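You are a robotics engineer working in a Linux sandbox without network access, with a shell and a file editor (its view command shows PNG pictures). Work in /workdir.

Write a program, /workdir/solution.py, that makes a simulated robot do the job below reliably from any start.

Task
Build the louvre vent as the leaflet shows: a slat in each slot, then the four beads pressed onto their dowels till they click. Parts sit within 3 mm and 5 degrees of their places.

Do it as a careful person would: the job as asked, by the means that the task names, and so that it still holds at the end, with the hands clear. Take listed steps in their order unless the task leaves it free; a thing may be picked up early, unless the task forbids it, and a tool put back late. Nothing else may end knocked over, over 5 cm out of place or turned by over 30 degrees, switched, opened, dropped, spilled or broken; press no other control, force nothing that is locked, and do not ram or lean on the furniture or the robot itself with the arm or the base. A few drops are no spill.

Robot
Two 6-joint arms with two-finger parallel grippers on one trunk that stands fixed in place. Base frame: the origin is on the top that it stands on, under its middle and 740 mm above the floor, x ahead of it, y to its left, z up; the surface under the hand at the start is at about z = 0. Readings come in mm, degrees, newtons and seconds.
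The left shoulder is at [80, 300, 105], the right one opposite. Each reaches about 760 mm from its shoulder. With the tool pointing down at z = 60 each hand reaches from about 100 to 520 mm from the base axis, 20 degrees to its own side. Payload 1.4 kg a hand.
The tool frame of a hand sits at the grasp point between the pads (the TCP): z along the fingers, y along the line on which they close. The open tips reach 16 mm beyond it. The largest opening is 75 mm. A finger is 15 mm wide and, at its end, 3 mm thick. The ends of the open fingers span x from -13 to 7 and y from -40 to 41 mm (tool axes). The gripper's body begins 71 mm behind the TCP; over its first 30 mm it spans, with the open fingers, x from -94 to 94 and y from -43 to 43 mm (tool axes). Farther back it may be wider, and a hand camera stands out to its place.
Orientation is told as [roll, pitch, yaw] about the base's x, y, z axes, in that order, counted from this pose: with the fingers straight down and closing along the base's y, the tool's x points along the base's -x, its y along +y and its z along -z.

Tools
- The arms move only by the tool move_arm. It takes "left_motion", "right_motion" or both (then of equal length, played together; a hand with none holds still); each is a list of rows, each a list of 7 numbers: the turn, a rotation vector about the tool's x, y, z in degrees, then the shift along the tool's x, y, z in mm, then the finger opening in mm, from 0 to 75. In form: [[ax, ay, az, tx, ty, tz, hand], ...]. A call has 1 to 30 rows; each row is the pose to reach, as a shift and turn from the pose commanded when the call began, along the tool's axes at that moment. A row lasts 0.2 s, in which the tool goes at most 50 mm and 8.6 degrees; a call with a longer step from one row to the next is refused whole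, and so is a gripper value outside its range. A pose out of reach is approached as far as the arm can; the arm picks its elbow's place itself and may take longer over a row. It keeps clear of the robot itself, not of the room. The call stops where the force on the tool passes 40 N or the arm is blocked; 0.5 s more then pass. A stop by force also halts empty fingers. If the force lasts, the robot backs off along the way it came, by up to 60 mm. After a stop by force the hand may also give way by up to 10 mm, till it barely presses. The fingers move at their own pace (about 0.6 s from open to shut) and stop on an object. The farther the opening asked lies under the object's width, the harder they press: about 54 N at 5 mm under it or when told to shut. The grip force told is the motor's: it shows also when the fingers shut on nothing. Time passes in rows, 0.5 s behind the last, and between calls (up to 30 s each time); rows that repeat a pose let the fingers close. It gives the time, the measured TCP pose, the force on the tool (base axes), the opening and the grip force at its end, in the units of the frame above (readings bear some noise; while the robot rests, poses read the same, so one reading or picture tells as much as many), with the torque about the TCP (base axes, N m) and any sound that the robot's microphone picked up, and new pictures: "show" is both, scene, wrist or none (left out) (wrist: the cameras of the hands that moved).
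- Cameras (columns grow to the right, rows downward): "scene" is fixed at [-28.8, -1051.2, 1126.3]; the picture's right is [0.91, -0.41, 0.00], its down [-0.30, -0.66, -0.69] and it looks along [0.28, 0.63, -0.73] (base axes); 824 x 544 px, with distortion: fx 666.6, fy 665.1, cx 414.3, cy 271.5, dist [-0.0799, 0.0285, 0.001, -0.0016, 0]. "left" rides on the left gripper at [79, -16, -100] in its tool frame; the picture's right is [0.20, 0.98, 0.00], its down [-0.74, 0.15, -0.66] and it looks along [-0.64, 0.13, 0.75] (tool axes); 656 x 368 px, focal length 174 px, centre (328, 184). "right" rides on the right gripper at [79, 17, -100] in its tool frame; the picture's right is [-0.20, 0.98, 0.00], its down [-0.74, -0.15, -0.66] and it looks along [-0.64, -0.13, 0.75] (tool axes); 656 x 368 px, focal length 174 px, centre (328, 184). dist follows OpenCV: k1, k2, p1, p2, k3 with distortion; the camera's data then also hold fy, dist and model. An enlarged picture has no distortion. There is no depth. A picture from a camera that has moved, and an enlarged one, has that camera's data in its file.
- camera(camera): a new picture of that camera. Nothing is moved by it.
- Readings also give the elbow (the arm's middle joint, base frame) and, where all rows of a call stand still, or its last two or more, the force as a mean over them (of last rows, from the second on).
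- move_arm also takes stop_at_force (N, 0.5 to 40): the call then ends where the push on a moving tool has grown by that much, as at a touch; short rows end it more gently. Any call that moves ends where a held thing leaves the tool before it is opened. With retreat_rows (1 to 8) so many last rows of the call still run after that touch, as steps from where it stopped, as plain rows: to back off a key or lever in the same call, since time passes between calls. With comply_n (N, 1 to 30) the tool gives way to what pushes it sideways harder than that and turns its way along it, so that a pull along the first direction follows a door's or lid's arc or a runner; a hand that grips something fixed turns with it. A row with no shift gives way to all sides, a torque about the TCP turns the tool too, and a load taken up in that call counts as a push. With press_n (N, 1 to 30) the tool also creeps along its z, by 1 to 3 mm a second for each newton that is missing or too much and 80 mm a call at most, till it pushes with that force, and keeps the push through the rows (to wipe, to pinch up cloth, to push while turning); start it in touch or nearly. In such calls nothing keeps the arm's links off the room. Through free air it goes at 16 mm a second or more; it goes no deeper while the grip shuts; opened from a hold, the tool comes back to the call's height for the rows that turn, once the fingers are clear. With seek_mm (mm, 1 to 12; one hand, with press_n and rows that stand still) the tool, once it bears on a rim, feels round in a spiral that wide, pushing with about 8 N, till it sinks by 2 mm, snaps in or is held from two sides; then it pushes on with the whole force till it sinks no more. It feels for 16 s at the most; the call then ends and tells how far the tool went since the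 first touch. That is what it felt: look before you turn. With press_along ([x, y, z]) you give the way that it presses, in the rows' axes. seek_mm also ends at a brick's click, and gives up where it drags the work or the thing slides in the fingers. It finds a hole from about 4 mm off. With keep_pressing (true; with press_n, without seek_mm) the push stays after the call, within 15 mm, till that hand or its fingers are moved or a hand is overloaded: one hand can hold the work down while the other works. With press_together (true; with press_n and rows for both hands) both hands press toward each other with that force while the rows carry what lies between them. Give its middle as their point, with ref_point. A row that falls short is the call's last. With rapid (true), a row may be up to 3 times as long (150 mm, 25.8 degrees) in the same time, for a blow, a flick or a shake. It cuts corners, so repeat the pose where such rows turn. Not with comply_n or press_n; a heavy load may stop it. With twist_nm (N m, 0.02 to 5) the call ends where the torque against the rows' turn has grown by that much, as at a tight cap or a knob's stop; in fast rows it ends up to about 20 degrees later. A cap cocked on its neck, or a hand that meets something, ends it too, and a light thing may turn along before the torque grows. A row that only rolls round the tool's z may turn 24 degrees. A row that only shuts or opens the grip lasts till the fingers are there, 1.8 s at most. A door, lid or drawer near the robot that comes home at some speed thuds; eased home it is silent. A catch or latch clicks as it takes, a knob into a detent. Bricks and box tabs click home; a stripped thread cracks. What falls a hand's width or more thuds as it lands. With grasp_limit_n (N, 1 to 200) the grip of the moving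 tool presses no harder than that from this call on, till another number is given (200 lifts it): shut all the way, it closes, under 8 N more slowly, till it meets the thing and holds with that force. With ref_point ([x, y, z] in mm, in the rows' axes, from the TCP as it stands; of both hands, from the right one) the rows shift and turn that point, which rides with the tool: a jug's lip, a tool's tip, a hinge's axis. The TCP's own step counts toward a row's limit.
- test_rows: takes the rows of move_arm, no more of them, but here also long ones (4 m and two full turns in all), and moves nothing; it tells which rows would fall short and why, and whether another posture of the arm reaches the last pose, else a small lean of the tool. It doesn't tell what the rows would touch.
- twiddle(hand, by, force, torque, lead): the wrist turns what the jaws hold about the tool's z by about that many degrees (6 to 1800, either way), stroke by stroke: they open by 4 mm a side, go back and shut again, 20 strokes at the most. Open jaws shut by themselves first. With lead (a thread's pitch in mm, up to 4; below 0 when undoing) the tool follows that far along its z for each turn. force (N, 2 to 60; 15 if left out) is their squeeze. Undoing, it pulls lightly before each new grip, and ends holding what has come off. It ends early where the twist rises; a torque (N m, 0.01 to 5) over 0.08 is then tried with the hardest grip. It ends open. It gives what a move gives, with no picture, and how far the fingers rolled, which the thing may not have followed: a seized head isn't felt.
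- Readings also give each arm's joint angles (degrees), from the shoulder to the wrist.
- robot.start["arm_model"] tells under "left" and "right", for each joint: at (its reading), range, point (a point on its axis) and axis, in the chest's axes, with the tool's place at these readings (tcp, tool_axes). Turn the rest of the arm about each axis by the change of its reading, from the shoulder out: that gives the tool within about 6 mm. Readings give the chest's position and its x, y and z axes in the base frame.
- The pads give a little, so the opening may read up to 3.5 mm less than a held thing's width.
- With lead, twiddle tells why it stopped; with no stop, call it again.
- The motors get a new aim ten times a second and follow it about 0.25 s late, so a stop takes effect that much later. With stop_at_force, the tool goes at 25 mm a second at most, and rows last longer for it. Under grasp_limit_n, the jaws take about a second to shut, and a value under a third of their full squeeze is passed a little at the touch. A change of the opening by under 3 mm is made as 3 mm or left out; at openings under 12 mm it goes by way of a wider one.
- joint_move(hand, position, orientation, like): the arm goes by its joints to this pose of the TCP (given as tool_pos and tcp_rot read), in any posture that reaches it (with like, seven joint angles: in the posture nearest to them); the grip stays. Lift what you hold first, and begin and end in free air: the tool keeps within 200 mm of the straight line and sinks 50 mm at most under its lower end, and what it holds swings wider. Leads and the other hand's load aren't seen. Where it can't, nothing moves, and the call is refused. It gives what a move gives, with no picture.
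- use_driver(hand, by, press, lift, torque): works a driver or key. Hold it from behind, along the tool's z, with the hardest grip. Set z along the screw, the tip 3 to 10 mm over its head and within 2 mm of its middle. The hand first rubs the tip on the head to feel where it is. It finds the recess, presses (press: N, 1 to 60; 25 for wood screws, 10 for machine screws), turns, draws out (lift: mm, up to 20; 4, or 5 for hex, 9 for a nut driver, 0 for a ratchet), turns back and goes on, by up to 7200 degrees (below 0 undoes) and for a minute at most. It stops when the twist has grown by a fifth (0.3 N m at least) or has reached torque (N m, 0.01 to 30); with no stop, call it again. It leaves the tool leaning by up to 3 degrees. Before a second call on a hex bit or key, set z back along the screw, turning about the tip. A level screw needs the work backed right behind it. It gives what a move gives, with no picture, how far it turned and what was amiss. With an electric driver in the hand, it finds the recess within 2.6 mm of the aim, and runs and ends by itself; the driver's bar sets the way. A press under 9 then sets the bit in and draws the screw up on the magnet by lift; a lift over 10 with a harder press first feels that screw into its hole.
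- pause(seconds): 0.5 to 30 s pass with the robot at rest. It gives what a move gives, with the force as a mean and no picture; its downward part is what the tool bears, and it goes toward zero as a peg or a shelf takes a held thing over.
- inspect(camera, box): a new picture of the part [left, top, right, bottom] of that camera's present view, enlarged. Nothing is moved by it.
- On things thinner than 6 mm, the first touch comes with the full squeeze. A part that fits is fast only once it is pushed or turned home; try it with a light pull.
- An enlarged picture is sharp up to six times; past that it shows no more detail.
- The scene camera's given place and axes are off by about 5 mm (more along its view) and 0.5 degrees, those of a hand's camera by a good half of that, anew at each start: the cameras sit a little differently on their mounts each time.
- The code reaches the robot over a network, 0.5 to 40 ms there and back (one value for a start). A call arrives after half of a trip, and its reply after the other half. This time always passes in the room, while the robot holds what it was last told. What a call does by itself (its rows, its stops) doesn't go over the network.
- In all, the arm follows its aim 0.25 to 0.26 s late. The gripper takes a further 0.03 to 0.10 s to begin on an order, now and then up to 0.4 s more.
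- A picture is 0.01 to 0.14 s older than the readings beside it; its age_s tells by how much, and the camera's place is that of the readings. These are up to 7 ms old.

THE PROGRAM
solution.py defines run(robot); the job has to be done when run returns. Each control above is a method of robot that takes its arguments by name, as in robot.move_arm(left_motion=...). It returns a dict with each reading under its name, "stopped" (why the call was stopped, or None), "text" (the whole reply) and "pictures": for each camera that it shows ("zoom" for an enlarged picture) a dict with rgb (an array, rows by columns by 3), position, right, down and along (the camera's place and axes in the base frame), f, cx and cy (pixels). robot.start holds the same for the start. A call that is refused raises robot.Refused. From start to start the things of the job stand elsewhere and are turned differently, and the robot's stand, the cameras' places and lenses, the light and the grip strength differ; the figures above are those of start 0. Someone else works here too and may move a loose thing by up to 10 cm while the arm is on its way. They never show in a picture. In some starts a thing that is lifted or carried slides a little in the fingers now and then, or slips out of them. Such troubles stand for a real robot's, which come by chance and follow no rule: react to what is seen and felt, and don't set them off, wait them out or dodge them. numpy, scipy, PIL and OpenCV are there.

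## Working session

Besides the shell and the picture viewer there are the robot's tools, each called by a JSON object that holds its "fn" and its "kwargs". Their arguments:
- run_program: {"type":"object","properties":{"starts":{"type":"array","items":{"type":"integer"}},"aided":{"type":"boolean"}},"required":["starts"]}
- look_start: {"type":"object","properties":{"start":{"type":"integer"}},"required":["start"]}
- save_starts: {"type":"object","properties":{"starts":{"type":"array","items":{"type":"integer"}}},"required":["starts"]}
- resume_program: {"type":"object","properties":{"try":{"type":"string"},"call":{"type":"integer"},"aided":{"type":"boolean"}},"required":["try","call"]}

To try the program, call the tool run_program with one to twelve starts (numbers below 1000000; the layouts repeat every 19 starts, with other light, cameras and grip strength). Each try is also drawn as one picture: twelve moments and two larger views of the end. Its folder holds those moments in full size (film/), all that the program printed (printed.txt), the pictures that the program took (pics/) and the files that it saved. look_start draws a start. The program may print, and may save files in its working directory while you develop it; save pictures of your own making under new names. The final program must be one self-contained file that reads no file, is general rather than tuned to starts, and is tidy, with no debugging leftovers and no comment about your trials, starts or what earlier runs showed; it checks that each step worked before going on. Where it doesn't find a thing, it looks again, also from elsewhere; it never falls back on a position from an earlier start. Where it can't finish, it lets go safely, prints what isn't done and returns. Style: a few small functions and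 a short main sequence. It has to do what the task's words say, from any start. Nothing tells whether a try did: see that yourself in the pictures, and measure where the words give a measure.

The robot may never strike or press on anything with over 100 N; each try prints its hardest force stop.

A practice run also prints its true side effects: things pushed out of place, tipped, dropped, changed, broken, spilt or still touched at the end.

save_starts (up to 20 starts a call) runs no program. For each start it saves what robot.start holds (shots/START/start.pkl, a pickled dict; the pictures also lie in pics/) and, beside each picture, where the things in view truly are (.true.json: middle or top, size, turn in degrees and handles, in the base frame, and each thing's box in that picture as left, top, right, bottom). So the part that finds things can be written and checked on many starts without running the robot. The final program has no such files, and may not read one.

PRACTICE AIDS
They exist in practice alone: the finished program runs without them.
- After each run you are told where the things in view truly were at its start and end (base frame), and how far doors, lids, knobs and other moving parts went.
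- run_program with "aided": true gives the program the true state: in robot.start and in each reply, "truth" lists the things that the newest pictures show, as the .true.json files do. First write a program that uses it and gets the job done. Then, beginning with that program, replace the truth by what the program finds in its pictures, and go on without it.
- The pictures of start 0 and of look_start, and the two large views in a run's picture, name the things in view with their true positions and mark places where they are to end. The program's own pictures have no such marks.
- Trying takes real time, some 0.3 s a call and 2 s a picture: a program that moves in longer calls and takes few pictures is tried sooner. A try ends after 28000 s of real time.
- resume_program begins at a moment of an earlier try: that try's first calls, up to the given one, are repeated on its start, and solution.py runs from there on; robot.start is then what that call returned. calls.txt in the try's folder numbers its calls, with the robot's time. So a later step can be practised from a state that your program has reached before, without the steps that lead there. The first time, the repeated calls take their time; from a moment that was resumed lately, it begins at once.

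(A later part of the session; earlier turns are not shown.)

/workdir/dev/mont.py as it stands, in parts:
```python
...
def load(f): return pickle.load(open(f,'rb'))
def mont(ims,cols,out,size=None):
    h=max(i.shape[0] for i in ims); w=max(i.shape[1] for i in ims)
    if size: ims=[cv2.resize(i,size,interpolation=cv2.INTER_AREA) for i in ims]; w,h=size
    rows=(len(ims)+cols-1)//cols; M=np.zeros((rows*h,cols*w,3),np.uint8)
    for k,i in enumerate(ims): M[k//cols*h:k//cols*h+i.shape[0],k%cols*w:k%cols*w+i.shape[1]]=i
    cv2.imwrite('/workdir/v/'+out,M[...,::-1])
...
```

```bash
cd /workdir; cat dev/xlib.py; cat dev/mont.py; cat dev/fing.py
```

```text
import numpy as np, cv2, pickle, time, os
from scipy.spatial.transform import Rotation as Rot
np.set_printoptions(precision=2, suppress=True, linewidth=160)
DOWN=np.diag([-1.,1,-1])
def rpy2R(r): return Rot.from_euler('xyz',r,degrees=True).as_matrix()@DOWN
def R2rpy(R): return Rot.from_matrix(R@DOWN).as_euler('xyz',degrees=True)
def T(R,p):
    M=np.eye(4); M[:3,:3]=R; M[:3,3]=p; return M
def inv(M): return T(M[:3,:3].T,-M[:3,:3].T@M[:3,3])
def rv(v): return Rot.from_rotvec(v,degrees=True).as_matrix()
def tov(R): return Rot.from_matrix(R).as_rotvec(degrees=True)
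def pose(r,h): return T(rpy2R(r[h+'_tcp_rot']),r[h+'_tool_pos'])
def P(p,rpy=(0,0,0)): return T(rpy2R(rpy),p)
def camT(c): return T(np.array([c['right'],c['down'],c['along']]).T,c['position'])
class Kin:
    def __init__(s,start,h):
        m=start['arm_model'][h]; k=[0,1,3,4,5,6]; c=np.array(start['chest position'])
        s.at=np.array(m['at'])[k]; s.lim=np.array(m['range'])[k]; s.pt=np.array(m['point'])[k]+c
        s.ax=np.array(m['axis'])[k]; s.ax/=np.linalg.norm(s.ax,axis=1)[:,None]
        s.T0=T(Rot.from_matrix(np.array(m['tool_axes']).T).as_matrix(),np.array(m['tcp'])+c)
    def fk(s,q,full=False):
        M=np.eye(4); pts=[];axs=[]
        for a,p,d in zip(s.ax,s.pt,np.radians(q-s.at)):
            pts.append(M[:3,:3]@p+M[:3,3]); axs.append(M[:3,:3]@a)
            R=cv2.Rodrigues(a*d)[0]; M=M@T(R,p-R@p)
        M=M@s.T0
        return (M,np.array(pts),np.array(axs)) if full else M
    def ik(s,G,q0,margin=0,it=60):
        q=np.array(q0,float); lo,hi=s.lim[:,0]+margin,s.lim[:,1]-margin
        for _ in range(it):
            M,p,a=s.fk(q,True)
            e=np.r_[G[:3,3]-M[:3,3],200*cv2.Rodrigues(G[:3,:3]@M[:3,:3].T)[0].ravel()]
            n=np.linalg.norm(e)
            if n<.05: break
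            J=np.r_[np.cross(a,M[:3,3]-p).T,200*a.T]
            dq=np.linalg.solve(J.T@J+np.eye(6)*(1+n*2),J.T@e)
            dq*=min(1,.4/np.abs(dq).max())
            q=np.clip(q+np.degrees(dq),lo,hi)
        return q,n
def joints(r,h): return np.array(r[h+'_joint angles'])[[0,1,3,4,5,6]]
class Bot:
    def __init__(s,robot):
        s.r=robot; s.last=robot.start; s.cmd={h:pose(robot.start,h) for h in('left','right')}; s.op={h:75 for h in s.cmd}; s.log=[]
    def rows(s,h,G,op=None,step=40,astep=7,n=None,hold=0):
        D=inv(s.cmd[h])@G; v=tov(D[:3,:3]); t=D[:3,3]
        op=s.op[h] if op is None else op
        n=n or int(max(1,np.ceil(np.linalg.norm(t)/step),np.ceil(np.linalg.norm(v)/astep)))
        return [[*map(float,v*k/n),*map(float,t*k/n),float(op)] for k in list(range(1,n+1))+[n]*hold]
    def go(s,h,G,op=None,step=40,astep=7,n=None,hold=0,**kw):
        rows=s.rows(h,G,op,step,astep,n,hold)
        r=s.r.move_arm(**{h+'_motion':rows},**kw); s.last=r; s.cmd[h]=G.copy()
        if op is not None: s.op[h]=op
        if r['stopped']: print('STOP',r['stopped'])
        s.log.append(('go',h,G.copy(),{k:v for k,v in r.items() if k!='pictures'}))
        return r
    def zoom(s,cam,box,name=None):
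        r=s.r.inspect(camera=cam,box=[int(b) for b in box]); p=r['pictures']['zoom']
        if name: pickle.dump((p,{k:v for k,v in s.last.items() if k!='pictures'},{k:v for k,v in r.items() if k!='pictures'}),open(name+'.pkl','wb'))
        return p
def project(c,X,Tc=None):
    Tc=camT(c) if Tc is None else Tc
    Y=(np.asarray(X,float)-Tc[:3,3])@Tc[:3,:3]; x=Y[...,0]/Y[...,2]; y=Y[...,1]/Y[...,2]
    if c.get('dist') is not None:
        k1,k2,p1,p2,k3=c['dist']; r2=x*x+y*y; f=1+k1*r2+k2*r2**2+k3*r2**3
        x,y=x*f+2*p1*x*y+p2*(r2+2*x*x),y*f+p1*(r2+2*y*y)+2*p2*x*y
    return np.stack([c['cx']+c['f']*x,c['cy']+c.get('fy',c['f'])*y],-1)
def box_of(c,X,pad=0):
    u=project(c,X); h,w=c['rgb'].shape[:2]
    return [max(0,u[:,0].min()-pad),max(0,u[:,1].min()-pad),min(w,u[:,0].max()+pad),min(h,u[:,1].max()+pad)]
def back(c,uv,z,Tc=None):
    Tc=camT(c) if Tc is None else Tc
    uv=np.asarray(uv,float); d=np.stack([(uv[...,0]-c['cx'])/c['f'],(uv[...,1]-c['cy'])/c.get('fy',c['f']),np.ones(uv.shape[:-1])],-1)@Tc[:3,:3].T
    return Tc[:3,3]+d*((z-Tc[2,3])/d[...,2])[...,None]
def seed(h,G):
    sg=-1 if h=='left' else 1
    w=G[:3,3]-G[:3,2]*150-G[:3,0]*43
    az=np.degrees(np.arctan2(w[1]+sg*300,w[0]-60)); yaw=np.degrees(np.arctan2(-G[1,0],-G[0,0]))
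    return np.array([sg*az,35,75,70,90,np.clip(((az-yaw+180)%360-180)*sg,-110,110)])
class Bot2(Bot):
    def __init__(s,robot):
        super().__init__(robot); s.K={h:Kin(robot.start,h) for h in s.cmd}; s.n=0
    def jgo(s,h,G,op=None,hold=1,**kw):
        k=s.K[h]; q0,_=k.ik(s.cmd[h],joints(s.last,h)); q1,e=k.ik(G,seed(h,G),margin=1)
        if e>.5: print('UNREACHABLE',h,G[:3,3],R2rpy(G[:3,:3]),e,q1); return None
        op=s.op[h] if op is None else op
        for n in range(1,200):
            Ps=[k.fk(q0+(q1-q0)*i/n) for i in range(n+1)]
            D=[inv(a)@b for a,b in zip(Ps,Ps[1:])]
            if max(np.linalg.norm(d[:3,3]) for d in D)<40 and max(np.linalg.norm(tov(d[:3,:3])) for d in D)<6.5: break
        Ps=Ps[1:]+[Ps[-1]]*hold
        while Ps:
            c,Ps=Ps[:20],Ps[20:]
            rows=[[*map(float,tov((inv(s.cmd[h])@p)[:3,:3])),*map(float,(inv(s.cmd[h])@p)[:3,3]),float(op)] for p in c]
            r=s.r.move_arm(**{h+'_motion':rows},**kw); s.last=r; s.cmd[h]=c[-1]; s.op[h]=op
            if r['stopped']: print('STOP',r['stopped'])
        s.log.append(('jgo',h,G.copy(),{k:v for k,v in r.items() if k!='pictures'}))
        return r
    def err(s,h):
        M=pose(s.last,h); return np.r_[M[:3,3]-s.cmd[h][:3,3],tov(M[:3,:3]@s.cmd[h][:3,:3].T)]
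    def shot(s,cam,name,box=None):
        if box is not None: return s.zoom(cam,box,name)
        r=s.r.camera(camera=cam); p=r['pictures'][cam]
        pickle.dump((p,{k:v for k,v in s.last.items() if k!='pictures'},{k:v for k,v in r.items() if k!='pictures'}),open(name+'.pkl','wb'))
        return p
import cv2,numpy as np,pickle
def load(f): return pickle.load(open(f,'rb'))
def mont(ims,cols,out,size=None):
    h=max(i.shape[0] for i in ims); w=max(i.shape[1] for i in ims)
    if size: ims=[cv2.resize(i,size,interpolation=cv2.INTER_AREA) for i in ims]; w,h=size
    rows=(len(ims)+cols-1)//cols; M=np.zeros((rows*h,cols*w,3),np.uint8)
    for k,i in enumerate(ims): M[k//cols*h:k//cols*h+i.shape[0],k%cols*w:k%cols*w+i.shape[1]]=i
    cv2.imwrite('/workdir/v/'+out,M[...,::-1])
def ortho(p,O,U,V,su,sv,res,Tc=None,grid=10):
    from xlib import project
    u=np.arange(su[0],su[1],res); v=np.arange(sv[0],sv[1],res)
    X=np.array(O,float)+u[None,:,None]*np.array(U,float)+v[:,None,None]*np.array(V,float)
    m=project(p,X,Tc).astype('f4'); im=cv2.remap(p['rgb'],m[...,0],m[...,1],cv2.INTER_CUBIC)
    if grid:
        for a in np.arange(np.ceil(su[0]/grid)*grid,su[1],grid):
            x=int(round((a-su[0])/res)); cv2.line(im,(x,0),(x,8),(255,0,0),1); cv2.putText(im,'%d'%a,(x-10,20),0,.35,(0,0,255),1)
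        for a in np.arange(np.ceil(sv[0]/grid)*grid,sv[1],grid):
            y=int(round((a-sv[0])/res)); cv2.line(im,(0,y),(8,y),(255,0,0),1); cv2.putText(im,'%d'%a,(10,y+4),0,.35,(0,0,255),1)
    return im
import xlib; from mont import *; from vis import *
TH=dict(xf=7,xf2=7,zt=16,t0=2.3,t1=5.5,z1=-6,t2=23,z2=-48,xb=-4,xb2=-40,i0=0,i1=0,ib=0)
def fingers(t,op):
    S=Shape()
    for s in(-1,1):
        P=lambda x,y,z:np.array([x,s*(op/2+y),z])
        xf=lambda z:t['xf']+(t['xf2']-t['xf'])*(16-z)/60
        n=s*EY
        S.edge(P(xf(14),t['t0'],14),P(xf(-4),t['t1'],-4),n,EX,DARKER,n=10,tag='o1')
        S.edge(P(xf(-12),t['z1']+14,-12),P(xf(-44),t['t2'],-44),n,EX,DARKER,n=14,tag='o2')
        S.edge(P(xf(14),t['i0'],14),P(xf(-44),t['i1'],-44),EX-n,EX,DARKER,-n,n=20,tag='if')
        S.edge(P(t['xb'],t['i0'],14),P(t['xb2'],t['ib'],-20),-EX-n,-n,DARKER,unit(np.array([-1.,0,1])),n=20,tag='ib')
        S.edge(P(7,.5,16),P(7,1.7,16),EZ,EX,DARKER,n=2,tag='tip')
    return S
if __name__=='__main__':
  t=dict(TH); V=[]
  for op in (75,50,25,6,0):
    p,r,_=load(f'../runs/005_start2/fing{op}.pkl'); V.append((prep(p),r['right_opening']))
  M=inv(inv(xlib.pose(r,'right'))@xlib.camT(p)); M=M@pose([-2.2,-3,2.1])
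  ims=[]
  for p,op in V[:4]:
    M1,s,_=fit([p],fingers(t,op),M,M,[.2,.2,.2,3,3,3],reaches=(10,6,4,2)); print(s,twist(inv(M1)@M))
    p['rgb']=(255*(p['rgb']/255.)**.6).astype('u1'); ims.append(draw(p,[(fingers(t,op),M1)],k=2)[40:540,250:1050])
  mont(ims,2,'a.png')
```

```bash
cd /workdir; cat dev/bundle3.py; cat dev/errm.py; cat solution.py; cat dump.py
```

```text
import xlib; from mont import *; from vis import *
import scipy.sparse as sp, sys
TH=dict(ox=96.85,oy=199,ix=66,iy=167.6,H=40.3,sx=74.2,y0=-149,pitch=34.5,m2=5,w=4.05,ang=34.5,zb=5,dlx=77.9,dly=121.6,dsx=55.9,dsy=179.9,r=3,
  bl=164.5,bw=12,bh=12,bs=9,bt=8,hl=121.6,hr=3.3,sl=88.5,hs=55.9)
def frame(t):
    S=Shape(); X,Y,Z=np.eye(3); H=t['H']; ox,oy,ix,iy,sx=t['ox'],t['oy'],t['ix'],t['iy'],t['sx']; ta=np.tan(np.radians(t['ang'])); ys=t['y0']+t['pitch']*np.arange(9)
    for s in(-1,1):
        S.edge([s*ox,-oy,H],[s*ox,oy,H],s*X,Z,TOP,n=100,tag='ox')
        for k in(-1,1): S.edge([k*ox,s*oy,H],[k*38,s*oy,H],s*Y,Z,TOP,n=15,tag='oy')
        S.edge([-ix,s*iy,H],[ix,s*iy,H],-s*Y,Z,TOP,n=35,tag='iy')
        S.edge([s*ox,-oy,0],[s*ox,oy,0],-Z,s*X,REDDER,n=60,tag='bot'); S.edge([s*ix,-iy,0],[s*ix,iy,0],-Z,-s*X,REDDER,n=60,tag='bot'); S.edge([-ix,s*iy,0],[ix,s*iy,0],-Z,-s*Y,REDDER,n=25,tag='bot')
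        for a,b in zip(np.r_[-iy,ys+t['m2']],np.r_[ys-7,iy]): S.edge([s*ix,a,H],[s*ix,b,H],-s*X,Z,TOP,n=6,tag='ix')
        for y in ys:
            S.edge([s*sx,y-4,H],[s*sx,y+t['m2'],H],-s*X,Z,BRIGHTER,n=3,tag='sx'); S.edge([s*ix,y+t['m2'],H],[s*sx,y+t['m2'],H],-Y,Z,BRIGHTER,n=3,tag='m2')
            for k in(-1,1): S.edge([s*ix,y+k*t['w']+6*ta,H-6],[s*ix,y+k*t['w']+31*ta,H-31],-k*Y,-s*X,BRIGHTER,n=8,tag='wall%d'%k)
            yb=y+(H-t['zb'])*ta; S.edge([s*ix,yb-3,t['zb']],[s*ix,yb+3,t['zb']],Z,-s*X,BRIGHTER,n=2,tag='zb')
        for k in(-1,1):
            for c in([s*t['dlx'],k*t['dly'],H],[k*t['dsx'],s*t['dsy'],H]):
                for a in range(0,360,20):
                    u=rot([0,0,a])@X; S.edge(c+u*t['r']+Z,c+u*t['r']+Z*6.5,u,rot([0,0,10])@u,DARKER,rot([0,0,-10])@u,n=3,tag='dowel')
    S.solids=[solid(box(*b)) for b in [([-ox,-oy,0],[-ix,oy,H]),([ix,-oy,0],[ox,oy,H]),([-ox,-oy,0],[ox,-iy,H]),([-ox,iy,0],[ox,oy,H])]]
    return S
def bead(t,long):
    S=Shape(); w,h,s,b=t['bw'],t['bh'],t['bs'],t['bt']; L,hp=(t['bl'],t['hl']) if long else (t['sl'],t['hs'])
    S.prism([[-w,0],[w,0],[w,s],[b,h],[-b,h],[-w,s]],L,REDDER,ns=60)
    for k in(-1,1):
        S.edge([-L,k*w,s],[L,k*w,s],-EZ,k*EY,BRIGHTER,n=40,tag='crease')
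        for a in range(0,360,30):
            u=rot([0,0,a])@EX; c=np.array([k*hp,0,h])+u*t['hr']; v=np.cross(EZ,u)*.8; S.edge(c-v,c+v,-u,EZ,BRIGHTER,n=1,tag='hole')
    return S
def shapes(t): return [frame(t),bead(t,1),bead(t,1),bead(t,0)]
if __name__=='__main__':
  t=dict(TH); _,V=load('V2.pkl'); V=[[[prep(p) for p in ps],inv(Tc)] for ps,Tc in V]
  for n in ('0',):
    ps=[prep(load(f'../runs/006_start2/{a}{n}.pkl')[0]) for a in('g','gz')]
    import bundle; T0=inv(pose([300,0,0]))@xlib.camT(ps[0]); V.append([ps,inv(bundle.refine(bundle.TH,ps[0],bundle.coarse(bundle.TH,ps[0],T0))[0])])
  for run,c in(('004_start2',[301.5,13.3,0]),):
    ps=[prep(load(f'../runs/{run}/{a}.pkl')[0]) for a in('frame','f00','f01','f10','f11','f20','f21','f30','f31')]
    M=inv(xlib.camT(ps[0]))@pose(c); M,s,_=fit(ps[:1],frame(t),M,M,[1,1,1,9,9,9],reaches=(12,8,5,3,2)); print(s); V.append([ps,M])
  O=[pose()]; S=shapes(t)
  for k,(c,yaw) in enumerate((([431,-56,0],-90),([478,-14,0],-88),([515,-343,0],151))):
    best=[]
    for dx in range(-16,9,4):
      for dy in (-4,0,4):
        v=V[7] if k<2 else V[8]; M=v[1]@pose(np.array(c)-[295-dx,dy,0],[0,0,yaw]); M,s,_=fit(v[0][:1],S[k+1],M,M,[.01,.01,2,9,9,.01],placed(v[1],S[0].solids)); best.append((s,len(best),inv(v[1])@M))
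    s,_,M=max(best); O.append(M); print(s,twist(M))
  keys=[k for k in t if k not in('bl',)]; nk=len(keys)
  for it,R in enumerate((3,2.5,2,1.5,1.5)):
    S=shapes(t); dS=[]
    for k in keys:
        tt=dict(t); tt[k]+=.01; dS.append([(a.rows[:,:3]-b.rows[:,:3])/.01 for a,b in zip(shapes(tt),S)])
    Js=[];rs=[];ws=[];tg=[]; N=nk+6*len(V)+3*3+3
    for j,(ps,M) in enumerate(V):
        sol=[x for s,o in zip(S,O) for x in placed(M@o,s.solids)]
        for p in ps:
            for k,(s,o) in enumerate(zip(S,O)):
                X,u,n,cue,w,idx=visible(p,s,M@o,sol)
                if len(X)==0: continue
                ok=cv2.erode(p['rgb'].max(2),np.ones((5,5)))[u[:,1].astype(int),u[:,0].astype(int)]>=0
                off,pw=find_edges(p,u,n,cue,R*(1.5 if p is not ps[0] else 1)); Y=apply(M@o,X); m=Y[:,:2]/Y[:,2:]; g=np.c_[n,-(n*m).sum(1)]*p['f']/Y[:,2:]
                J=np.zeros((len(X),N)); go=g@(M@o)[:3,:3]
                for a in range(nk): J[:,a]=(dS[a][k][idx]*go).sum(1)
                J[:,nk+6*j:nk+6*j+6]=np.c_[np.radians(np.cross(Y,g)),g]
                if k: J[:,nk+6*len(V)+3*(k-1):][:,:3]=np.c_[np.radians(np.cross(X,go))[:,2],go[:,:2]]
                J[:,-3:-1]=n; J[:,-1]=cue[:,0]
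                Js.append(J); rs.append(off); ws.append(w*(pw>.06)); tg+=[('b' if k else '')+s.tags[i] for i in idx]
    J=np.concatenate(Js);r=np.concatenate(rs);w=np.concatenate(ws); x=np.zeros(N)
    for k in range(8):
        e=r-J@x; wr=w/(1+(e/.6)**2)**2; H=J.T@(J*wr[:,None])+np.eye(N)*1e-2; x=np.linalg.solve(H,J.T@(wr*r))
    for a,k in enumerate(keys): t[k]+=x[a]
    for j in range(len(V)): d=x[nk+6*j:][:6]; V[j][1]=pose(d[3:],d[:3])@V[j][1]
    for k in(1,2,3): d=x[nk+6*len(V)+3*(k-1):][:3]; O[k]=O[k]@pose([d[1],d[2],0],[0,0,d[0]])
  print({k:round(float(v),2) for k,v in t.items()},'pix',x[-3:].round(2)); print('sd',dict(zip(keys,(np.sqrt(np.diag(inv(H)))[:nk]*.5).round(2).tolist())))
  tg=np.array(tg); print([(g,int((tg==g).sum()),float(np.median(e[(tg==g)&(w>0)]).round(2)),float(np.median(abs(e[(tg==g)&(w>0)])).round(2))) for g in sorted(set(tg.tolist()))])
  print([twist(o).round(1) for o in O])
  pickle.dump((t,[v[1] for v in V],O),open('V3.pkl','wb'))
from xlib import *; from mont import *
from scipy.optimize import least_squares
t,Ms,O=load('V3.pkl'); st=load('../runs/006_start2/start.pkl'); K=Kin(st,'right')
D=[]
for k in range(11):
    p,r,_=load(f'../runs/006_start2/w{k}.pkl'); M=pose(r,'right'); q=K.ik(M,joints(r,'right'))[0]; He=inv(M)@camT(p)
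    D.append((q,M,He,inv(Ms[k])))
print(np.mean([d[2] for d in D],0).round(4))
He=D[0][2]
def tw(M): return np.r_[tov(M[:3,:3]),M[:3,3]]
def X(x): return T(rv(x[:3]),x[3:6])
def grav(q):
    M,p,a=K.fk(q,True); ms=[((p[1]+p[2])/2,1.2),((p[2]+p[3])/2,1.),(p[4],.5),(M[:3,3]-M[:3,2]*110-M[:3,0]*43,.9)]
    return np.array([sum(m*np.cross(c-p[j],[0,0,-9.81e-3])@a[j] for i,(c,m) in enumerate(ms) if i+1>=j or i==3) for j in range(6)])
for name,mask in dict(offs=[1]*6+[0]*6+[1]*3+[1]*3+[0]*6,offs_sag=[1]*6+[0,1,1,1,1,0]+[1]*6+[0]*6,base=[0]*12+[1]*6+[1]*6,all=[1]*24).items():
    mask=np.array(mask); sg=np.r_[[2]*6,[1]*6,[3]*3,1,1,.1,[2]*3,[5]*3]
    def f(x,show=False):
        x=x*mask; F=T(rv([0,0,x[17]]),[285.3+x[15],x[16],0]); E=T(np.eye(3),x[12:15]); out=[]
        for q,M,He,C in D:
            e=tw(inv(X(x[18:])@K.fk(q+x[:6]+x[6:12]*grav(q))@E)@F@C@inv(He)); out.append(e)
        out=np.array(out)
        return out if show else np.r_[(out/[.2,.2,.2,.7,.7,.7]).ravel(),x/sg]
    r=least_squares(f,np.zeros(24)); print(name,r.x*mask); print('  rms',np.sqrt((f(r.x,True)**2).mean(0)))
    if name=='all': print(f(r.x,True))
print(np.array([grav(d[0]) for d in D])[:4])
import sys; sys.path.insert(0,'/workdir/dev')
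from xlib import *
def run(robot):
    b=Bot2(robot); t0=time.time()
    sc=robot.start['pictures']['scene']; th=robot.start['truth']
    pickle.dump(robot.start,open('start.pkl','wb'))
    h='right'
    b.jgo('left',P([300,150,130],[0,-45,-90]),op=75)
    for k,(p,rpy,op) in enumerate([([270,-100,130],[0,0,0],6),([270,-100,130],[0,0,0],75),([300,-140,130],[0,0,90],75),([300,-140,130],[0,0,90],6),([300,-60,130],[0,0,-70],6)]):
        b.jgo(h,P(p,rpy),op=op,hold=4); b.shot('left','g%d'%k); b.shot('left','gz%d'%k,[164,40,492,224])
    b.jgo('left',P([200,520,140],[0,0,55]))
    b.jgo(h,P([300,-150,130],[0,0,20]),op=6)
    fx,fy=295,0
    k=0
    for p,rpy in [([fx,fy-150,110],[0,0,0]),([fx,fy-140,80],[35,0,0]),([fx,fy-20,75],[35,0,0]),([fx,fy+100,75],[35,-15,0]),([fx+20,fy-60,80],[10,-25,0]),([fx+60,fy-100,80],[0,0,80]),([fx-40,fy-30,80],[0,0,90]),([fx+30,fy-170,110],[0,0,45]),([fx+120,fy-100,100],[0,0,20]),([fx-40,fy-60,70],[0,-25,0]),([fx+20,fy+30,80],[0,-25,90])]:
        r=b.jgo(h,P(p,rpy),hold=2)
        if r is None: continue
        print(k,b.err(h),b.last['right_wrist_force'],joints(b.last,h),round(time.time()-t0))
        b.shot(h,'w%d'%k); b.shot(h,'wz%d'%k,[164,0,492,184]); k+=1
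    b.jgo(h,P([fx,fy-120,90],[35,0,0]),hold=2)
    log=[]
    for ax in range(6):
        base=b.cmd[h].copy()
        for d in (1,2,3,4,6,4,3,2,1,0,-1,-2,-4,0):
            G=base.copy()
            if ax<3: G[ax,3]+=d
            else: G[:3,:3]=rv(np.eye(3)[ax-3]*d*.4)@G[:3,:3]
            b.go(h,G); log.append((G,b.last))
    pickle.dump((log,b.log),open('log.pkl','wb'))
    print(time.time()-t0)
import json,pickle,numpy as np
for i in range(19):
    s=pickle.load(open(f'shots/{i}/start.pkl','rb'))
    th={}
    for c in ['scene','left','right']:
        for t in json.load(open(f'shots/{i}/pics/000_{c}.true.json'))['things']:
            th[(t['name'],tuple(t['centre']))]=t
    P=s['pictures']; sc=P['scene']
    print('==',i,'cam',sc['position'],round(sc['f']),sc['rgb'].shape,'L',s['left_tool_pos'],'R',s['right_tool_pos'],'fl',P['left']['f'],P['right']['f'], 'dist' in P['left'])
    n=0
    for k,t in sorted(th.items()):
        if 'louvre slat'==t['name']: n+=1; sz=t['size']; continue
        print('   ',t['name'],t['centre'],t['size'],t['yaw'],t['tilt'], {a:b for a,b in t.items() if a not in('name','centre','size','yaw','tilt','box','foot_top_z')} or '')
    print('    slats',n,sz)
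```

View /workdir/start0/pics/000_scene.png

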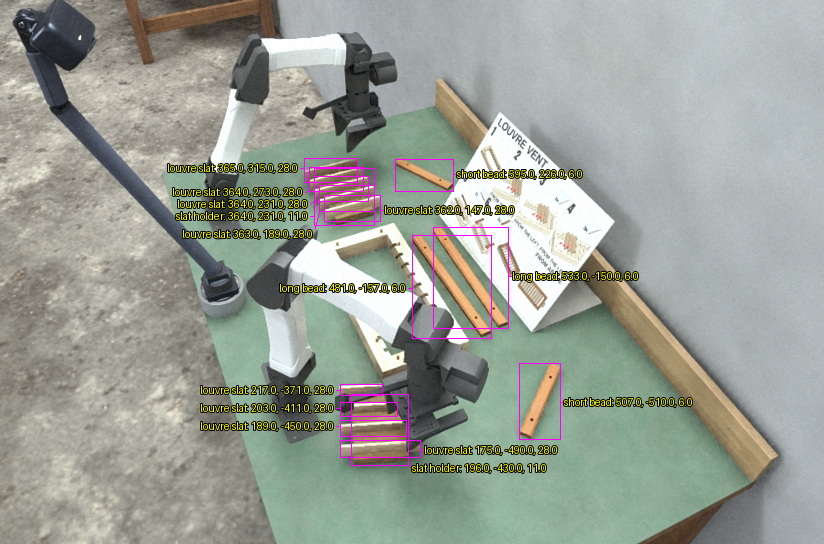

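```bash
cd /workdir; python3 dump.py | cut -c1-170 | head -160
```

```text
== 0 cam [  -28.8 -1051.2  1126.3] 667 (544, 824, 3) L [399.3, 296.9, 130.6] R [200.8, -518.1, 130.7] fl 173.5 173.5 False
    long bead [481.0, -157.0, 6.0] [329.0, 24.0, 12.0] -88.0 0 
    long bead [533.0, -150.0, 6.0] [329.0, 24.0, 12.0] -90.0 0 
    short bead [507.0, -510.0, 6.0] [24.0, 177.0, 12.0] -51.0 0 
    short bead [595.0, 226.0, 6.0] [24.0, 177.0, 12.0] 28.0 0 
    slat holder [196.0, -430.0, 11.0] [158.0, 100.0, 22.0] -110.0 0 
    slat holder [364.0, 231.0, 11.0] [200.0, 100.0, 22.0] -91.0 0 
    slats 9 [6.0, 145.0, 36.0]
== 1 cam [ -31.8 -792.4 1003.9] 494 (544, 824, 3) L [399.5, 296.3, 130.9] R [400.1, -297.1, 130.6] fl 173.5 173.5 False
    leaflet [567.0, -248.0, 133.0] [420.0, 193.0, 265.0] -92.0 0 
    long bead [351.0, -5.0, 6.0] [329.0, 24.0, 12.0] -89.0 0 
    long bead [418.0, -200.0, 6.0] [329.0, 24.0, 12.0] -94.0 0 
    short bead [321.0, -597.0, 6.0] [24.0, 177.0, 12.0] 7.0 0 
    short bead [437.0, 268.0, 6.0] [24.0, 177.0, 12.0] 0.0 0 
    slat holder [140.0, -513.0, 11.0] [158.0, 100.0, 22.0] -79.0 0 
    slat holder [224.0, 194.0, 11.0] [200.0, 100.0, 22.0] -96.0 0 
    slats 9 [6.0, 145.0, 36.0]
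== 2 cam [-157.5 -504.2  922.4] 604 (544, 824, 3) L [400.0, 296.3, 130.3] R [399.3, -297.0, 130.8] fl 173.5 173.5 False
    leaflet [618.0, -1.0, 133.0] [420.0, 193.0, 265.0] -89.0 0 
    long bead [431.0, -56.0, 6.0] [329.0, 24.0, 12.0] -90.0 0 
    long bead [478.0, -14.0, 6.0] [329.0, 24.0, 12.0] -88.0 0 
    short bead [389.0, 539.0, 6.0] [24.0, 177.0, 12.0] -72.0 0 
    short bead [515.0, -343.0, 6.0] [24.0, 177.0, 12.0] 61.0 0 
    slat holder [240.0, 351.0, 11.0] [200.0, 100.0, 22.0] -101.0 0 
    slat holder [265.0, -352.0, 11.0] [158.0, 100.0, 22.0] -126.0 0 
    slats 9 [6.0, 145.0, 36.0]
== 3 cam [ -695.1 -1471.6  1326.8] 671 (544, 824, 3) L [399.6, 296.0, 130.6] R [399.5, -297.4, 130.9] fl 173.5 173.5 False
    leaflet [662.0, 152.0, 133.0] [420.0, 193.0, 265.0] -93.0 0 
    long bead [328.0, 153.0, 6.0] [329.0, 24.0, 12.0] -74.0 0 
    long bead [516.0, -38.0, 6.0] [329.0, 24.0, 12.0] 93.0 0 
    short bead [442.0, -140.0, 6.0] [24.0, 177.0, 12.0] -14.0 0 
    short bead [467.0, 445.0, 6.0] [24.0, 177.0, 12.0] 170.0 0 
    slat holder [199.0, 475.0, 11.0] [200.0, 100.0, 22.0] -119.0 0 
    slat holder [250.0, -216.0, 11.0] [158.0, 100.0, 22.0] -87.0 0 
    slats 9 [6.0, 145.0, 36.0]
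== 4 cam [ -3.8 603.9 860.4] 544 (544, 824, 3) L [399.7, 296.5, 132.6] R [399.5, -297.4, 130.7] fl 173.5 173.5 False
    leaflet [616.0, -123.0, 133.0] [420.0, 193.0, 265.0] -92.0 0 
    long bead [433.0, -102.0, 6.0] [329.0, 24.0, 12.0] -89.0 0 
    long bead [484.0, -95.0, 6.0] [329.0, 24.0, 12.0] -90.0 0 
    short bead [413.0, -444.0, 6.0] [24.0, 177.0, 12.0] 127.0 0 
    short bead [513.0, 283.0, 6.0] [24.0, 177.0, 12.0] 147.0 0 
    slat holder [188.0, 273.0, 11.0] [200.0, 100.0, 22.0] -96.0 0 
    slat holder [227.0, -468.0, 11.0] [158.0, 100.0, 22.0] -107.0 0 
    slats 9 [6.0, 145.0, 36.0]
== 5 cam [  100.8 -1008.3   728.3] 509 (544, 824, 3) L [399.3, 296.4, 128.6] R [397.3, -296.5, 131.5] fl 173.5 173.5 False
    leaflet [665.0, -260.0, 133.0] [420.0, 193.0, 265.0] -91.0 0 
    long bead [475.0, -151.0, 6.0] [329.0, 24.0, 12.0] -94.0 0 
    long bead [533.0, -250.0, 6.0] [329.0, 24.0, 12.0] -90.0 0 
    short bead [505.0, -569.0, 6.0] [24.0, 177.0, 12.0] 72.0 0 
    short bead [550.0, 173.0, 6.0] [24.0, 177.0, 12.0] -137.0 0 
    slat holder [205.0, -577.0, 11.0] [158.0, 100.0, 22.0] -63.0 0 
    slat holder [312.0, 141.0, 11.0] [200.0, 100.0, 22.0] -106.0 0 
    slats 9 [6.0, 145.0, 36.0]
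== 6 cam [-173.5 1209.4 1559.9] 671 (544, 824, 3) L [399.6, 296.7, 114.5] R [399.6, -296.8, 130.6] fl 173.5 173.5 False
    leaflet [666.0, 247.0, 133.0] [420.0, 193.0, 265.0] -91.0 0 
    long bead [466.0, 192.0, 6.0] [329.0, 24.0, 12.0] 93.0 0 
    long bead [533.0, 250.0, 6.0] [329.0, 24.0, 12.0] -90.0 0 
    short bead [444.0, -90.0, 6.0] [24.0, 177.0, 12.0] 149.0 0 
    short bead [534.0, 551.0, 6.0] [24.0, 177.0, 12.0] -82.0 0 
    slat holder [195.0, -92.0, 11.0] [158.0, 100.0, 22.0] -84.0 0 
    slat holder [269.0, 599.0, 11.0] [200.0, 100.0, 22.0] -74.0 0 
    slats 9 [6.0, 145.0, 36.0]
== 7 cam [ -24.7  830.8 1110.2] 671 (544, 824, 3) L [399.9, 296.5, 133.9] R [399.4, -296.9, 130.4] fl 173.5 173.5 False
    leaflet [665.0, -48.0, 133.0] [420.0, 193.0, 265.0] -90.0 0 
    long bead [484.0, -53.0, 6.0] [329.0, 24.0, 12.0] -93.0 0 
    long bead [535.0, -51.0, 6.0] [329.0, 24.0, 12.0] -90.0 0 
    short bead [438.0, -382.0, 6.0] [24.0, 177.0, 12.0] -105.0 0 
    short bead [466.0, 206.0, 6.0] [24.0, 177.0, 12.0] -85.0 0 
    slat holder [238.0, -367.0, 11.0] [158.0, 100.0, 22.0] -115.0 0 
    slat holder [292.0, 311.0, 11.0] [200.0, 100.0, 22.0] -100.0 0 
    slats 9 [6.0, 145.0, 36.0]
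== 8 cam [  22.1 -530.8  983.6] 529 (544, 824, 3) L [399.4, 296.1, 130.4] R [399.1, -296.9, 130.5] fl 173.5 173.5 False
    leaflet [640.0, 30.0, 133.0] [420.0, 193.0, 265.0] -94.0 0 
    long bead [348.0, -50.0, 6.0] [329.0, 24.0, 12.0] 92.0 0 
    long bead [484.0, 44.0, 6.0] [329.0, 24.0, 12.0] -95.0 0 
    short bead [531.0, 334.0, 6.0] [24.0, 177.0, 12.0] 123.0 0 
    short bead [556.0, -287.0, 6.0] [24.0, 177.0, 12.0] 80.0 0 
    slat holder [254.0, 293.0, 11.0] [200.0, 100.0, 22.0] -104.0 0 
    slat holder [294.0, -406.0, 11.0] [158.0, 100.0, 22.0] -101.0 0 
    slats 9 [6.0, 145.0, 36.0]
== 9 cam [-93.3 533.2 879.5] 538 (544, 824, 3) L [399.4, 296.4, 130.2] R [399.4, -297.0, 130.6] fl 173.5 173.5 False
    leaflet [666.0, -51.0, 133.0] [420.0, 193.0, 265.0] -89.0 0 
    long bead [481.0, -30.0, 6.0] [329.0, 24.0, 12.0] -91.0 0 
    long bead [532.0, -111.0, 6.0] [329.0, 24.0, 12.0] -91.0 0 
    short bead [462.0, 295.0, 6.0] [24.0, 177.0, 12.0] -60.0 0 
    short bead [503.0, -354.0, 6.0] [24.0, 177.0, 12.0] 119.0 0 
    slat holder [234.0, -407.0, 11.0] [158.0, 100.0, 22.0] -99.0 0 
    slat holder [284.0, 337.0, 11.0] [200.0, 100.0, 22.0] -101.0 0 
    slats 9 [6.0, 145.0, 36.0]
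== 10 cam [ -63.2 -693.3 1282.3] 666 (544, 824, 3) L [399.7, 296.9, 130.5] R [247.1, -485.2, 130.5] fl 173.5 173.5 False
    leaflet [663.0, -54.0, 133.0] [420.0, 193.0, 265.0] -89.0 0 
    long bead [475.0, -71.0, 6.0] [329.0, 24.0, 12.0] -96.0 0 
    long bead [533.0, -50.0, 6.0] [329.0, 24.0, 12.0] -90.0 0 
    short bead [469.0, 304.0, 6.0] [24.0, 177.0, 12.0] 30.0 0 
    short bead [576.0, -342.0, 6.0] [24.0, 177.0, 12.0] -103.0 0 
    slat holder [243.0, -404.0, 11.0] [158.0, 100.0, 22.0] -104.0 0 
    slat holder [281.0, 311.0, 11.0] [200.0, 100.0, 22.0] -65.0 0 
    slats 9 [6.0, 145.0, 36.0]
== 11 cam [ 63.  610.6 889.1] 509 (544, 824, 3) L [399.5, 296.7, 130.0] R [399.2, -297.0, 130.8] fl 173.5 173.5 False
    leaflet [668.0, -94.0, 133.0] [420.0, 193.0, 265.0] -90.0 0 
    long bead [480.0, 4.0, 6.0] [329.0, 24.0, 12.0] -89.0 0 
    long bead [533.0, -100.0, 6.0] [329.0, 24.0, 12.0] -90.0 0 
    short bead [206.0, 397.0, 6.0] [24.0, 177.0, 12.0] 90.0 0 
    short bead [413.0, -442.0, 6.0] [24.0, 177.0, 12.0] -20.0 0 
    slat holder [186.0, -399.0, 11.0] [158.0, 100.0, 22.0] -100.0 0 
    slat holder [243.0, 221.0, 11.0] [200.0, 100.0, 22.0] -77.0 0 
    slats 9 [6.0, 145.0, 36.0]
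== 12 cam [  -46.6 -1032.8  1110.1] 640 (544, 824, 3) L [400.0, 296.3, 108.2] R [399.7, -296.6, 130.5] fl 173.5 173.5 False
    leaflet [620.0, -206.0, 133.0] [420.0, 193.0, 265.0] -89.0 0 
    long bead [425.0, -164.0, 6.0] [329.0, 24.0, 12.0] -94.0 0 
    long bead [483.0, -216.0, 6.0] [329.0, 24.0, 12.0] -90.0 0 
    short bead [270.0, 331.0, 6.0] [24.0, 177.0, 12.0] 81.0 0 
    short bead [517.0, -470.0, 6.0] [24.0, 177.0, 12.0] -101.0 0 
    slat holder [246.0, 144.0, 11.0] [200.0, 100.0, 22.0] -82.0 0 
    slat holder [256.0, -540.0, 11.0] [158.0, 100.0, 22.0] -107.0 0 
    slats 9 [6.0, 145.0, 36.0]
== 13 cam [-248.9  743.3 1059.1] 671 (544, 824, 3) L [399.7, 296.3, 130.0] R [399.5, -296.5, 131.0] fl 173.5 173.5 False
    leaflet [614.0, -126.0, 133.0] [420.0, 193.0, 265.0] -88.0 0 
    long bead [428.0, -195.0, 6.0] [329.0, 24.0, 12.0] -89.0 0 
    long bead [484.0, -83.0, 6.0] [329.0, 24.0, 12.0] -89.0 0 
    short bead [405.0, -500.0, 6.0] [24.0, 177.0, 12.0] 57.0 0 
    short bead [548.0, 197.0, 6.0] [24.0, 177.0, 12.0] -49.0 0 
    slat holder [193.0, -455.0, 11.0] [158.0, 100.0, 22.0] -96.0 0 
    slat holder [258.0, 254.0, 11.0] [200.0, 100.0, 22.0] -99.0 0 
    slats 8 [6.0, 145.0, 36.0]
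== 14 cam [-145.3  712.8 1236.9] 671 (544, 824, 3) L [399.6, 296.5, 130.2] R [399.4, -296.7, 130.3] fl 173.5 173.5 False
    leaflet [666.0, -36.0, 133.0] [420.0, 193.0, 265.0] -88.0 0 
    long bead [475.0, -51.0, 6.0] [329.0, 24.0, 12.0] -90.0 0 
    long bead [518.0, -26.0, 6.0] [329.0, 24.0, 12.0] -89.0 0 
    short bead [473.0, -426.0, 6.0] [24.0, 177.0, 12.0] -105.0 0 
    short bead [605.0, 314.0, 6.0] [24.0, 177.0, 12.0] 153.0 0 
    slat holder [211.0, -354.0, 11.0] [158.0, 100.0, 22.0] -70.0 0 
    slat holder [334.0, 339.0, 11.0] [200.0, 100.0, 22.0] -67.0 0 
    slats 9 [6.0, 145.0, 36.0]
== 15 cam [-457.8  664.8 1138.5] 671 (544, 824, 3) L [399.2, 297.2, 130.4] R [210.5, -512.2, 130.8] fl 173.5 173.5 False
    long bead [483.0, -78.0, 6.0] [329.0, 24.0, 12.0] -91.0 0 
    long bead [534.0, -50.0, 6.0] [329.0, 24.0, 12.0] -90.0 0 
    short bead [387.0, 330.0, 6.0] [24.0, 177.0, 12.0] -157.0 0 
    short bead [531.0, -478.0, 6.0] [24.0, 177.0, 12.0] -174.0 0 
    slat holder [199.0, 239.0, 11.0] [200.0, 100.0, 22.0] -102.0 0 
    slat holder [354.0, -454.0, 11.0] [158.0, 100.0, 22.0] -72.0 0 
    slats 8 [6.0, 145.0, 36.0]
== 16 cam [-624.4 -808.1 1502.4] 671 (544, 824, 3) L [399.0, 296.4, 130.1] R [399.2, -296.9, 130.8] fl 173.5 173.5 False
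    leaflet [616.0, -80.0, 133.0] [420.0, 193.0, 265.0] -90.0 0 
    long bead [435.0, 33.0, 6.0] [329.0, 24.0, 12.0] -89.0 0 
    long bead [487.0, -39.0, 6.0] [329.0, 24.0, 12.0] -91.0 0 
    short bead [384.0, 455.0, 6.0] [24.0, 177.0, 12.0] -68.0 0 
    short bead [449.0, -390.0, 6.0] [24.0, 177.0, 12.0] -51.0 0 
    slat holder [207.0, -398.0, 11.0] [158.0, 100.0, 22.0] -70.0 0 
    slat holder [260.0, 291.0, 11.0] [200.0, 100.0, 22.0] -95.0 0 
    slats 9 [6.0, 145.0, 36.0]
== 17 cam [-256.  1041.  1457.3] 671 (544, 824, 3) L [399.2, 296.5, 131.0] R [398.9, -296.7, 130.8] fl 173.5 173.5 False
    leaflet [667.0, -128.0, 133.0] [420.0, 193.0, 265.0] -88.0 0 
    long bead [480.0, -2.0, 6.0] [329.0, 24.0, 12.0] 94.0 0 
    long bead [533.0, -50.0, 6.0] [329.0, 24.0, 12.0] -90.0 0 
    short bead [504.0, 265.0, 6.0] [24.0, 177.0, 12.0] 38.0 0 
    short bead [563.0, -447.0, 6.0] [24.0, 177.0, 12.0] -115.0 0 
    slat holder [236.0, 278.0, 11.0] [200.0, 100.0, 22.0] -74.0 0 
    slat holder [290.0, -419.0, 11.0] [158.0, 100.0, 22.0] -124.0 0 
    slats 9 [6.0, 145.0, 36.0]
```

```bash
cd /workdir/dev; python3 fing.py; python3 -c "
import pickle,numpy as np
s=pickle.load(open('../shots/0/start.pkl','rb'))
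print(s['arm_model']); print(s.keys()); print(pickle.load(open('V3.pkl','rb'))[0])"
```

```text
0.40266921671942035 [-0.01 -0.01  0.01  1.68  0.63  1.46]
0.3805848583871828 [-0.03 -0.01  0.01  1.64  0.63  1.38]
0.33758976362867116 [ 0.01 -0.01 -0.    2.05  0.84  1.05]
0.3699232442491322 [ 0.   -0.01  0.01  2.12  0.87  1.22]
{'left': {'at': [0.25, 24.89, 0.0, 72.85, 81.94, 89.65, 0.72], 'range': [[-148.0, 173.0], [-88.0, 118.0], [0.0, 0.0], [2.0, 175.0], [-88.0, 88.0], [2.0, 178.0], [-118.0, 118.0]], 'point': [[60.0, 300.0, -40.9], [80.0, 299.9, 0.0], [80.0, 299.9, 0.0], [191.1, 299.4, 239.5], [441.9, 298.3, 266.0], [481.9, 298.1, 192.2], [442.6, 298.1, 156.7]], 'axis': [[0.0, 0.0, -1.0], [0.0044, 1.0, 0.0], [0.0, 0.0, 0.0], [0.0044, 1.0, 0.0], [0.0044, 1.0, 0.0], [1.0, -0.0044, 0.0057], [-0.0057, 0.0062, 1.0]], 'slides': [False, False, False, False, False, False, False], 'tcp': [399.3, 296.9, 25.5], 'tool_axes': [[-1.0, -0.0082, -0.0056], [-0.0081, 0.9999, -0.0062], [0.0057, -0.0062, -1.0]]}, 'right': {'at': [-49.55, 3.47, 0.0, 99.83, 77.18, 90.33, -49.12], 'range': [[-148.0, 173.0], [-88.0, 118.0], [0.0, 0.0], [2.0, 175.0], [-88.0, 88.0], [2.0, 178.0], [-118.0, 118.0]], 'point': [[60.0, -300.0, -40.9], [73.0, -315.2, 0.0], [73.0, -315.2, 0.0], [83.4, -327.4, 263.6], [247.0, -519.3, 265.6], [272.2, -548.9, 191.2], [246.2, -518.7, 156.3]], 'axis': [[0.0, 0.0, 1.0], [0.761, 0.6488, 0.0], [0.0, 0.0, 0.0], [0.761, 0.6488, 0.0], [0.761, 0.6488, 0.0], [-0.6488, 0.761, 0.0085], [-0.0099, 0.0027, -0.9999]], 'slides': [False, False, False, False, False, False, False], 'tcp': [200.9, -518.1, 25.7], 'tool_axes': [[-0.9999, 0.0075, 0.0099], [0.0076, 1.0, 0.0027], [-0.0099, 0.0027, -0.9999]]}}
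dict_keys(['stopped', 'text', 'time_s', 'left_tool_pos', 'left_tcp_rot', 'left_wrist_force', 'left_ft_torque', 'left_opening', 'left_grasp_force', 'left_joint angles', 'left_elbow', 'right_tool_pos', 'right_tcp_rot', 'right_wrist_force', 'right_ft_torque', 'right_opening', 'right_grasp_force', 'right_joint angles', 'right_elbow', 'chest position', 'chest axes', 'pictures', 'arm_model'])
{'ox': np.float64(95.01328523592262), 'oy': np.float64(194.8418112883265), 'ix': np.float64(64.97403408652234), 'iy': np.float64(165.01645786123444), 'H': np.float64(39.940412381958254), 'sx': np.float64(72.99274453941864), 'y0': np.float64(-147.57552543377395), 'pitch': np.float64(33.98845518965678), 'm2': np.float64(5.426444740955212), 'w': np.float64(4.143691197929539), 'ang': np.float64(34.97510118105801), 'zb': np.float64(4.913772385171207), 'dlx': np.float64(76.49516433201987), 'dly': np.float64(119.91176217547256), 'dsx': np.float64(54.99629036104601), 'dsy': np.float64(176.92914354318518), 'r': np.float64(3.060200137681848), 'bl': 164.5, 'bw': np.float64(12.04225330353746), 'bh': np.float64(12.017226641855281), 'bs': np.float64(8.392380557506959), 'bt': np.float64(8.541551748395415), 'hl': np.float64(119.97649673400998), 'hr': np.float64(3.3247712844635773), 'sl': np.float64(88.44526696808325), 'hs': np.float64(55.18790299445017)}
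```

View /workdir/v/a.png

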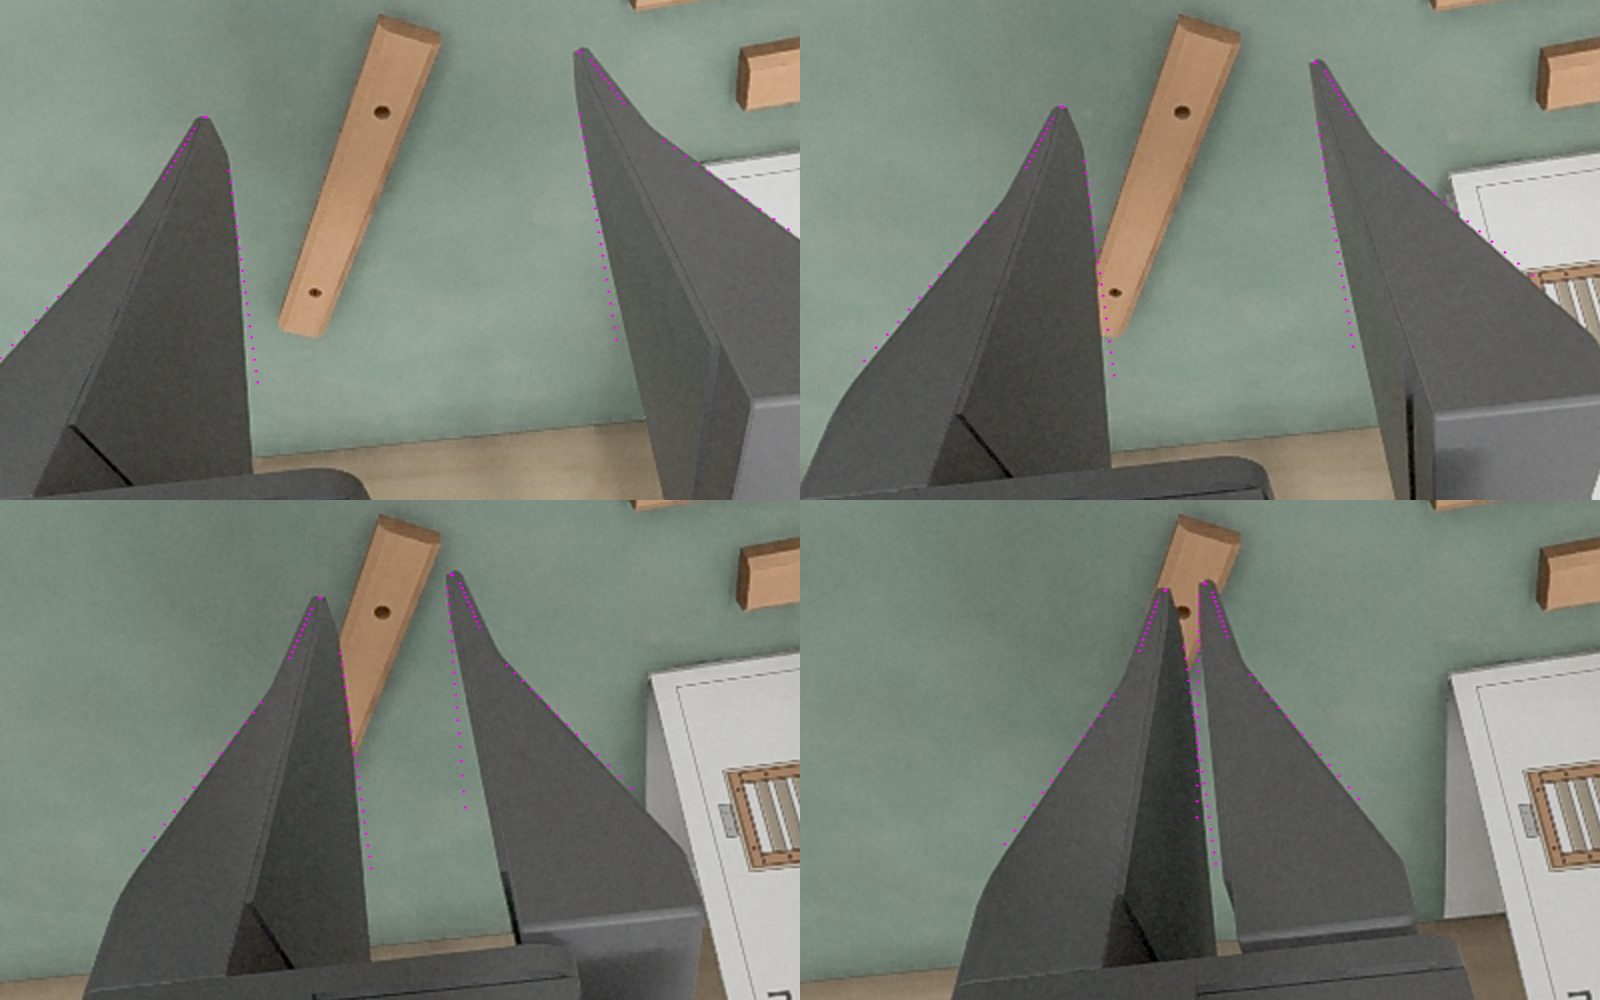

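```bash
cd /workdir/dev; python3 -c "
from mont import *
ims=[load(f'../runs/006_start2/w{k}.pkl')[0]['rgb'] for k in (0,1,2,4,5,9)]
mont(ims,2,'b.png')"; cat bundle.py | sed -n 1,200p | grep -n "def coarse" -A25
```

```text
74:def coarse(t,p,Tc,span=7):
75-    F=cv2.GaussianBlur(feat(p),(0,0),2.5*max(1,p['f']/250)); gx=cv2.Sobel(F,cv2.CV_32F,1,0)/(F[...,:1]+20); gy=cv2.Sobel(F,cv2.CV_32F,0,1)/(F[...,:1]+20)
76-    idx,ts,X,D,O,W,tag=samples(t,p,Tc,10); u,tg,n=normals(p,Tc,X,D,O); out=[]
77-    h,w=F.shape[:2]
78-    for a in np.arange(-span,span+.1,.7):
79-      for b in np.arange(-span,span+.1,.7):
80-        for c in(-4,-2,0,2,4):
81-            v=project(p,X,upd(Tc,[a,b,c,0,0,0])).astype(int); x=np.clip(v[:,0],0,w-1);y=np.clip(v[:,1],0,h-1)
82-            out.append((np.clip(-((gx[y,x]*n[:,:1]+gy[y,x]*n[:,1:])*W).sum(1),-.1,.5).mean(),a,b,c))
83-    out.sort(reverse=True); return upd(Tc,[*out[0][1:],0,0,0])
84-def draw(t,p,Tc,k=2):
85-    im=cv2.resize(p['rgb'],None,fx=k,fy=k,interpolation=cv2.INTER_CUBIC)
86-    for u in project(p,samples(t,p,Tc,2)[2],Tc): cv2.circle(im,(int(u[0]*k),int(u[1]*k)),1,(255,0,255),-1)
87-    return im
88-if __name__=='__main__':
89-    Fr=T(np.eye(3),[295,0,0]); V=[]
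90-    for k in range(11):
91-        p,r,_=load(f'../runs/006_start2/w{k}.pkl'); T0=inv(Fr)@camT(p); Tc,m=refine(TH,p,coarse(TH,p,T0))
92-        He=inv(pose(r,'right'))@camT(p); Tt=Fr@Tc@inv(He); M=pose(r,'right')
93-        print(k,m['N'],(abs(m['res'])<.7).sum(),np.median(abs(m['res'])).round(2),'tcp err',Tt[:3,3]-M[:3,3],tov(Tt[:3,:3]@M[:3,:3].T),'tool',tov(M[:3,:3].T@Tt[:3,:3]))
94-        V.append([[p,load(f'../runs/006_start2/wz{k}.pkl')[0]],Tc])
95-    pickle.dump(V,open('V.pkl','wb'))
96-    mont([draw(TH,v[0][0],v[1],1) for v in V[:6]],2,'a.png')
```

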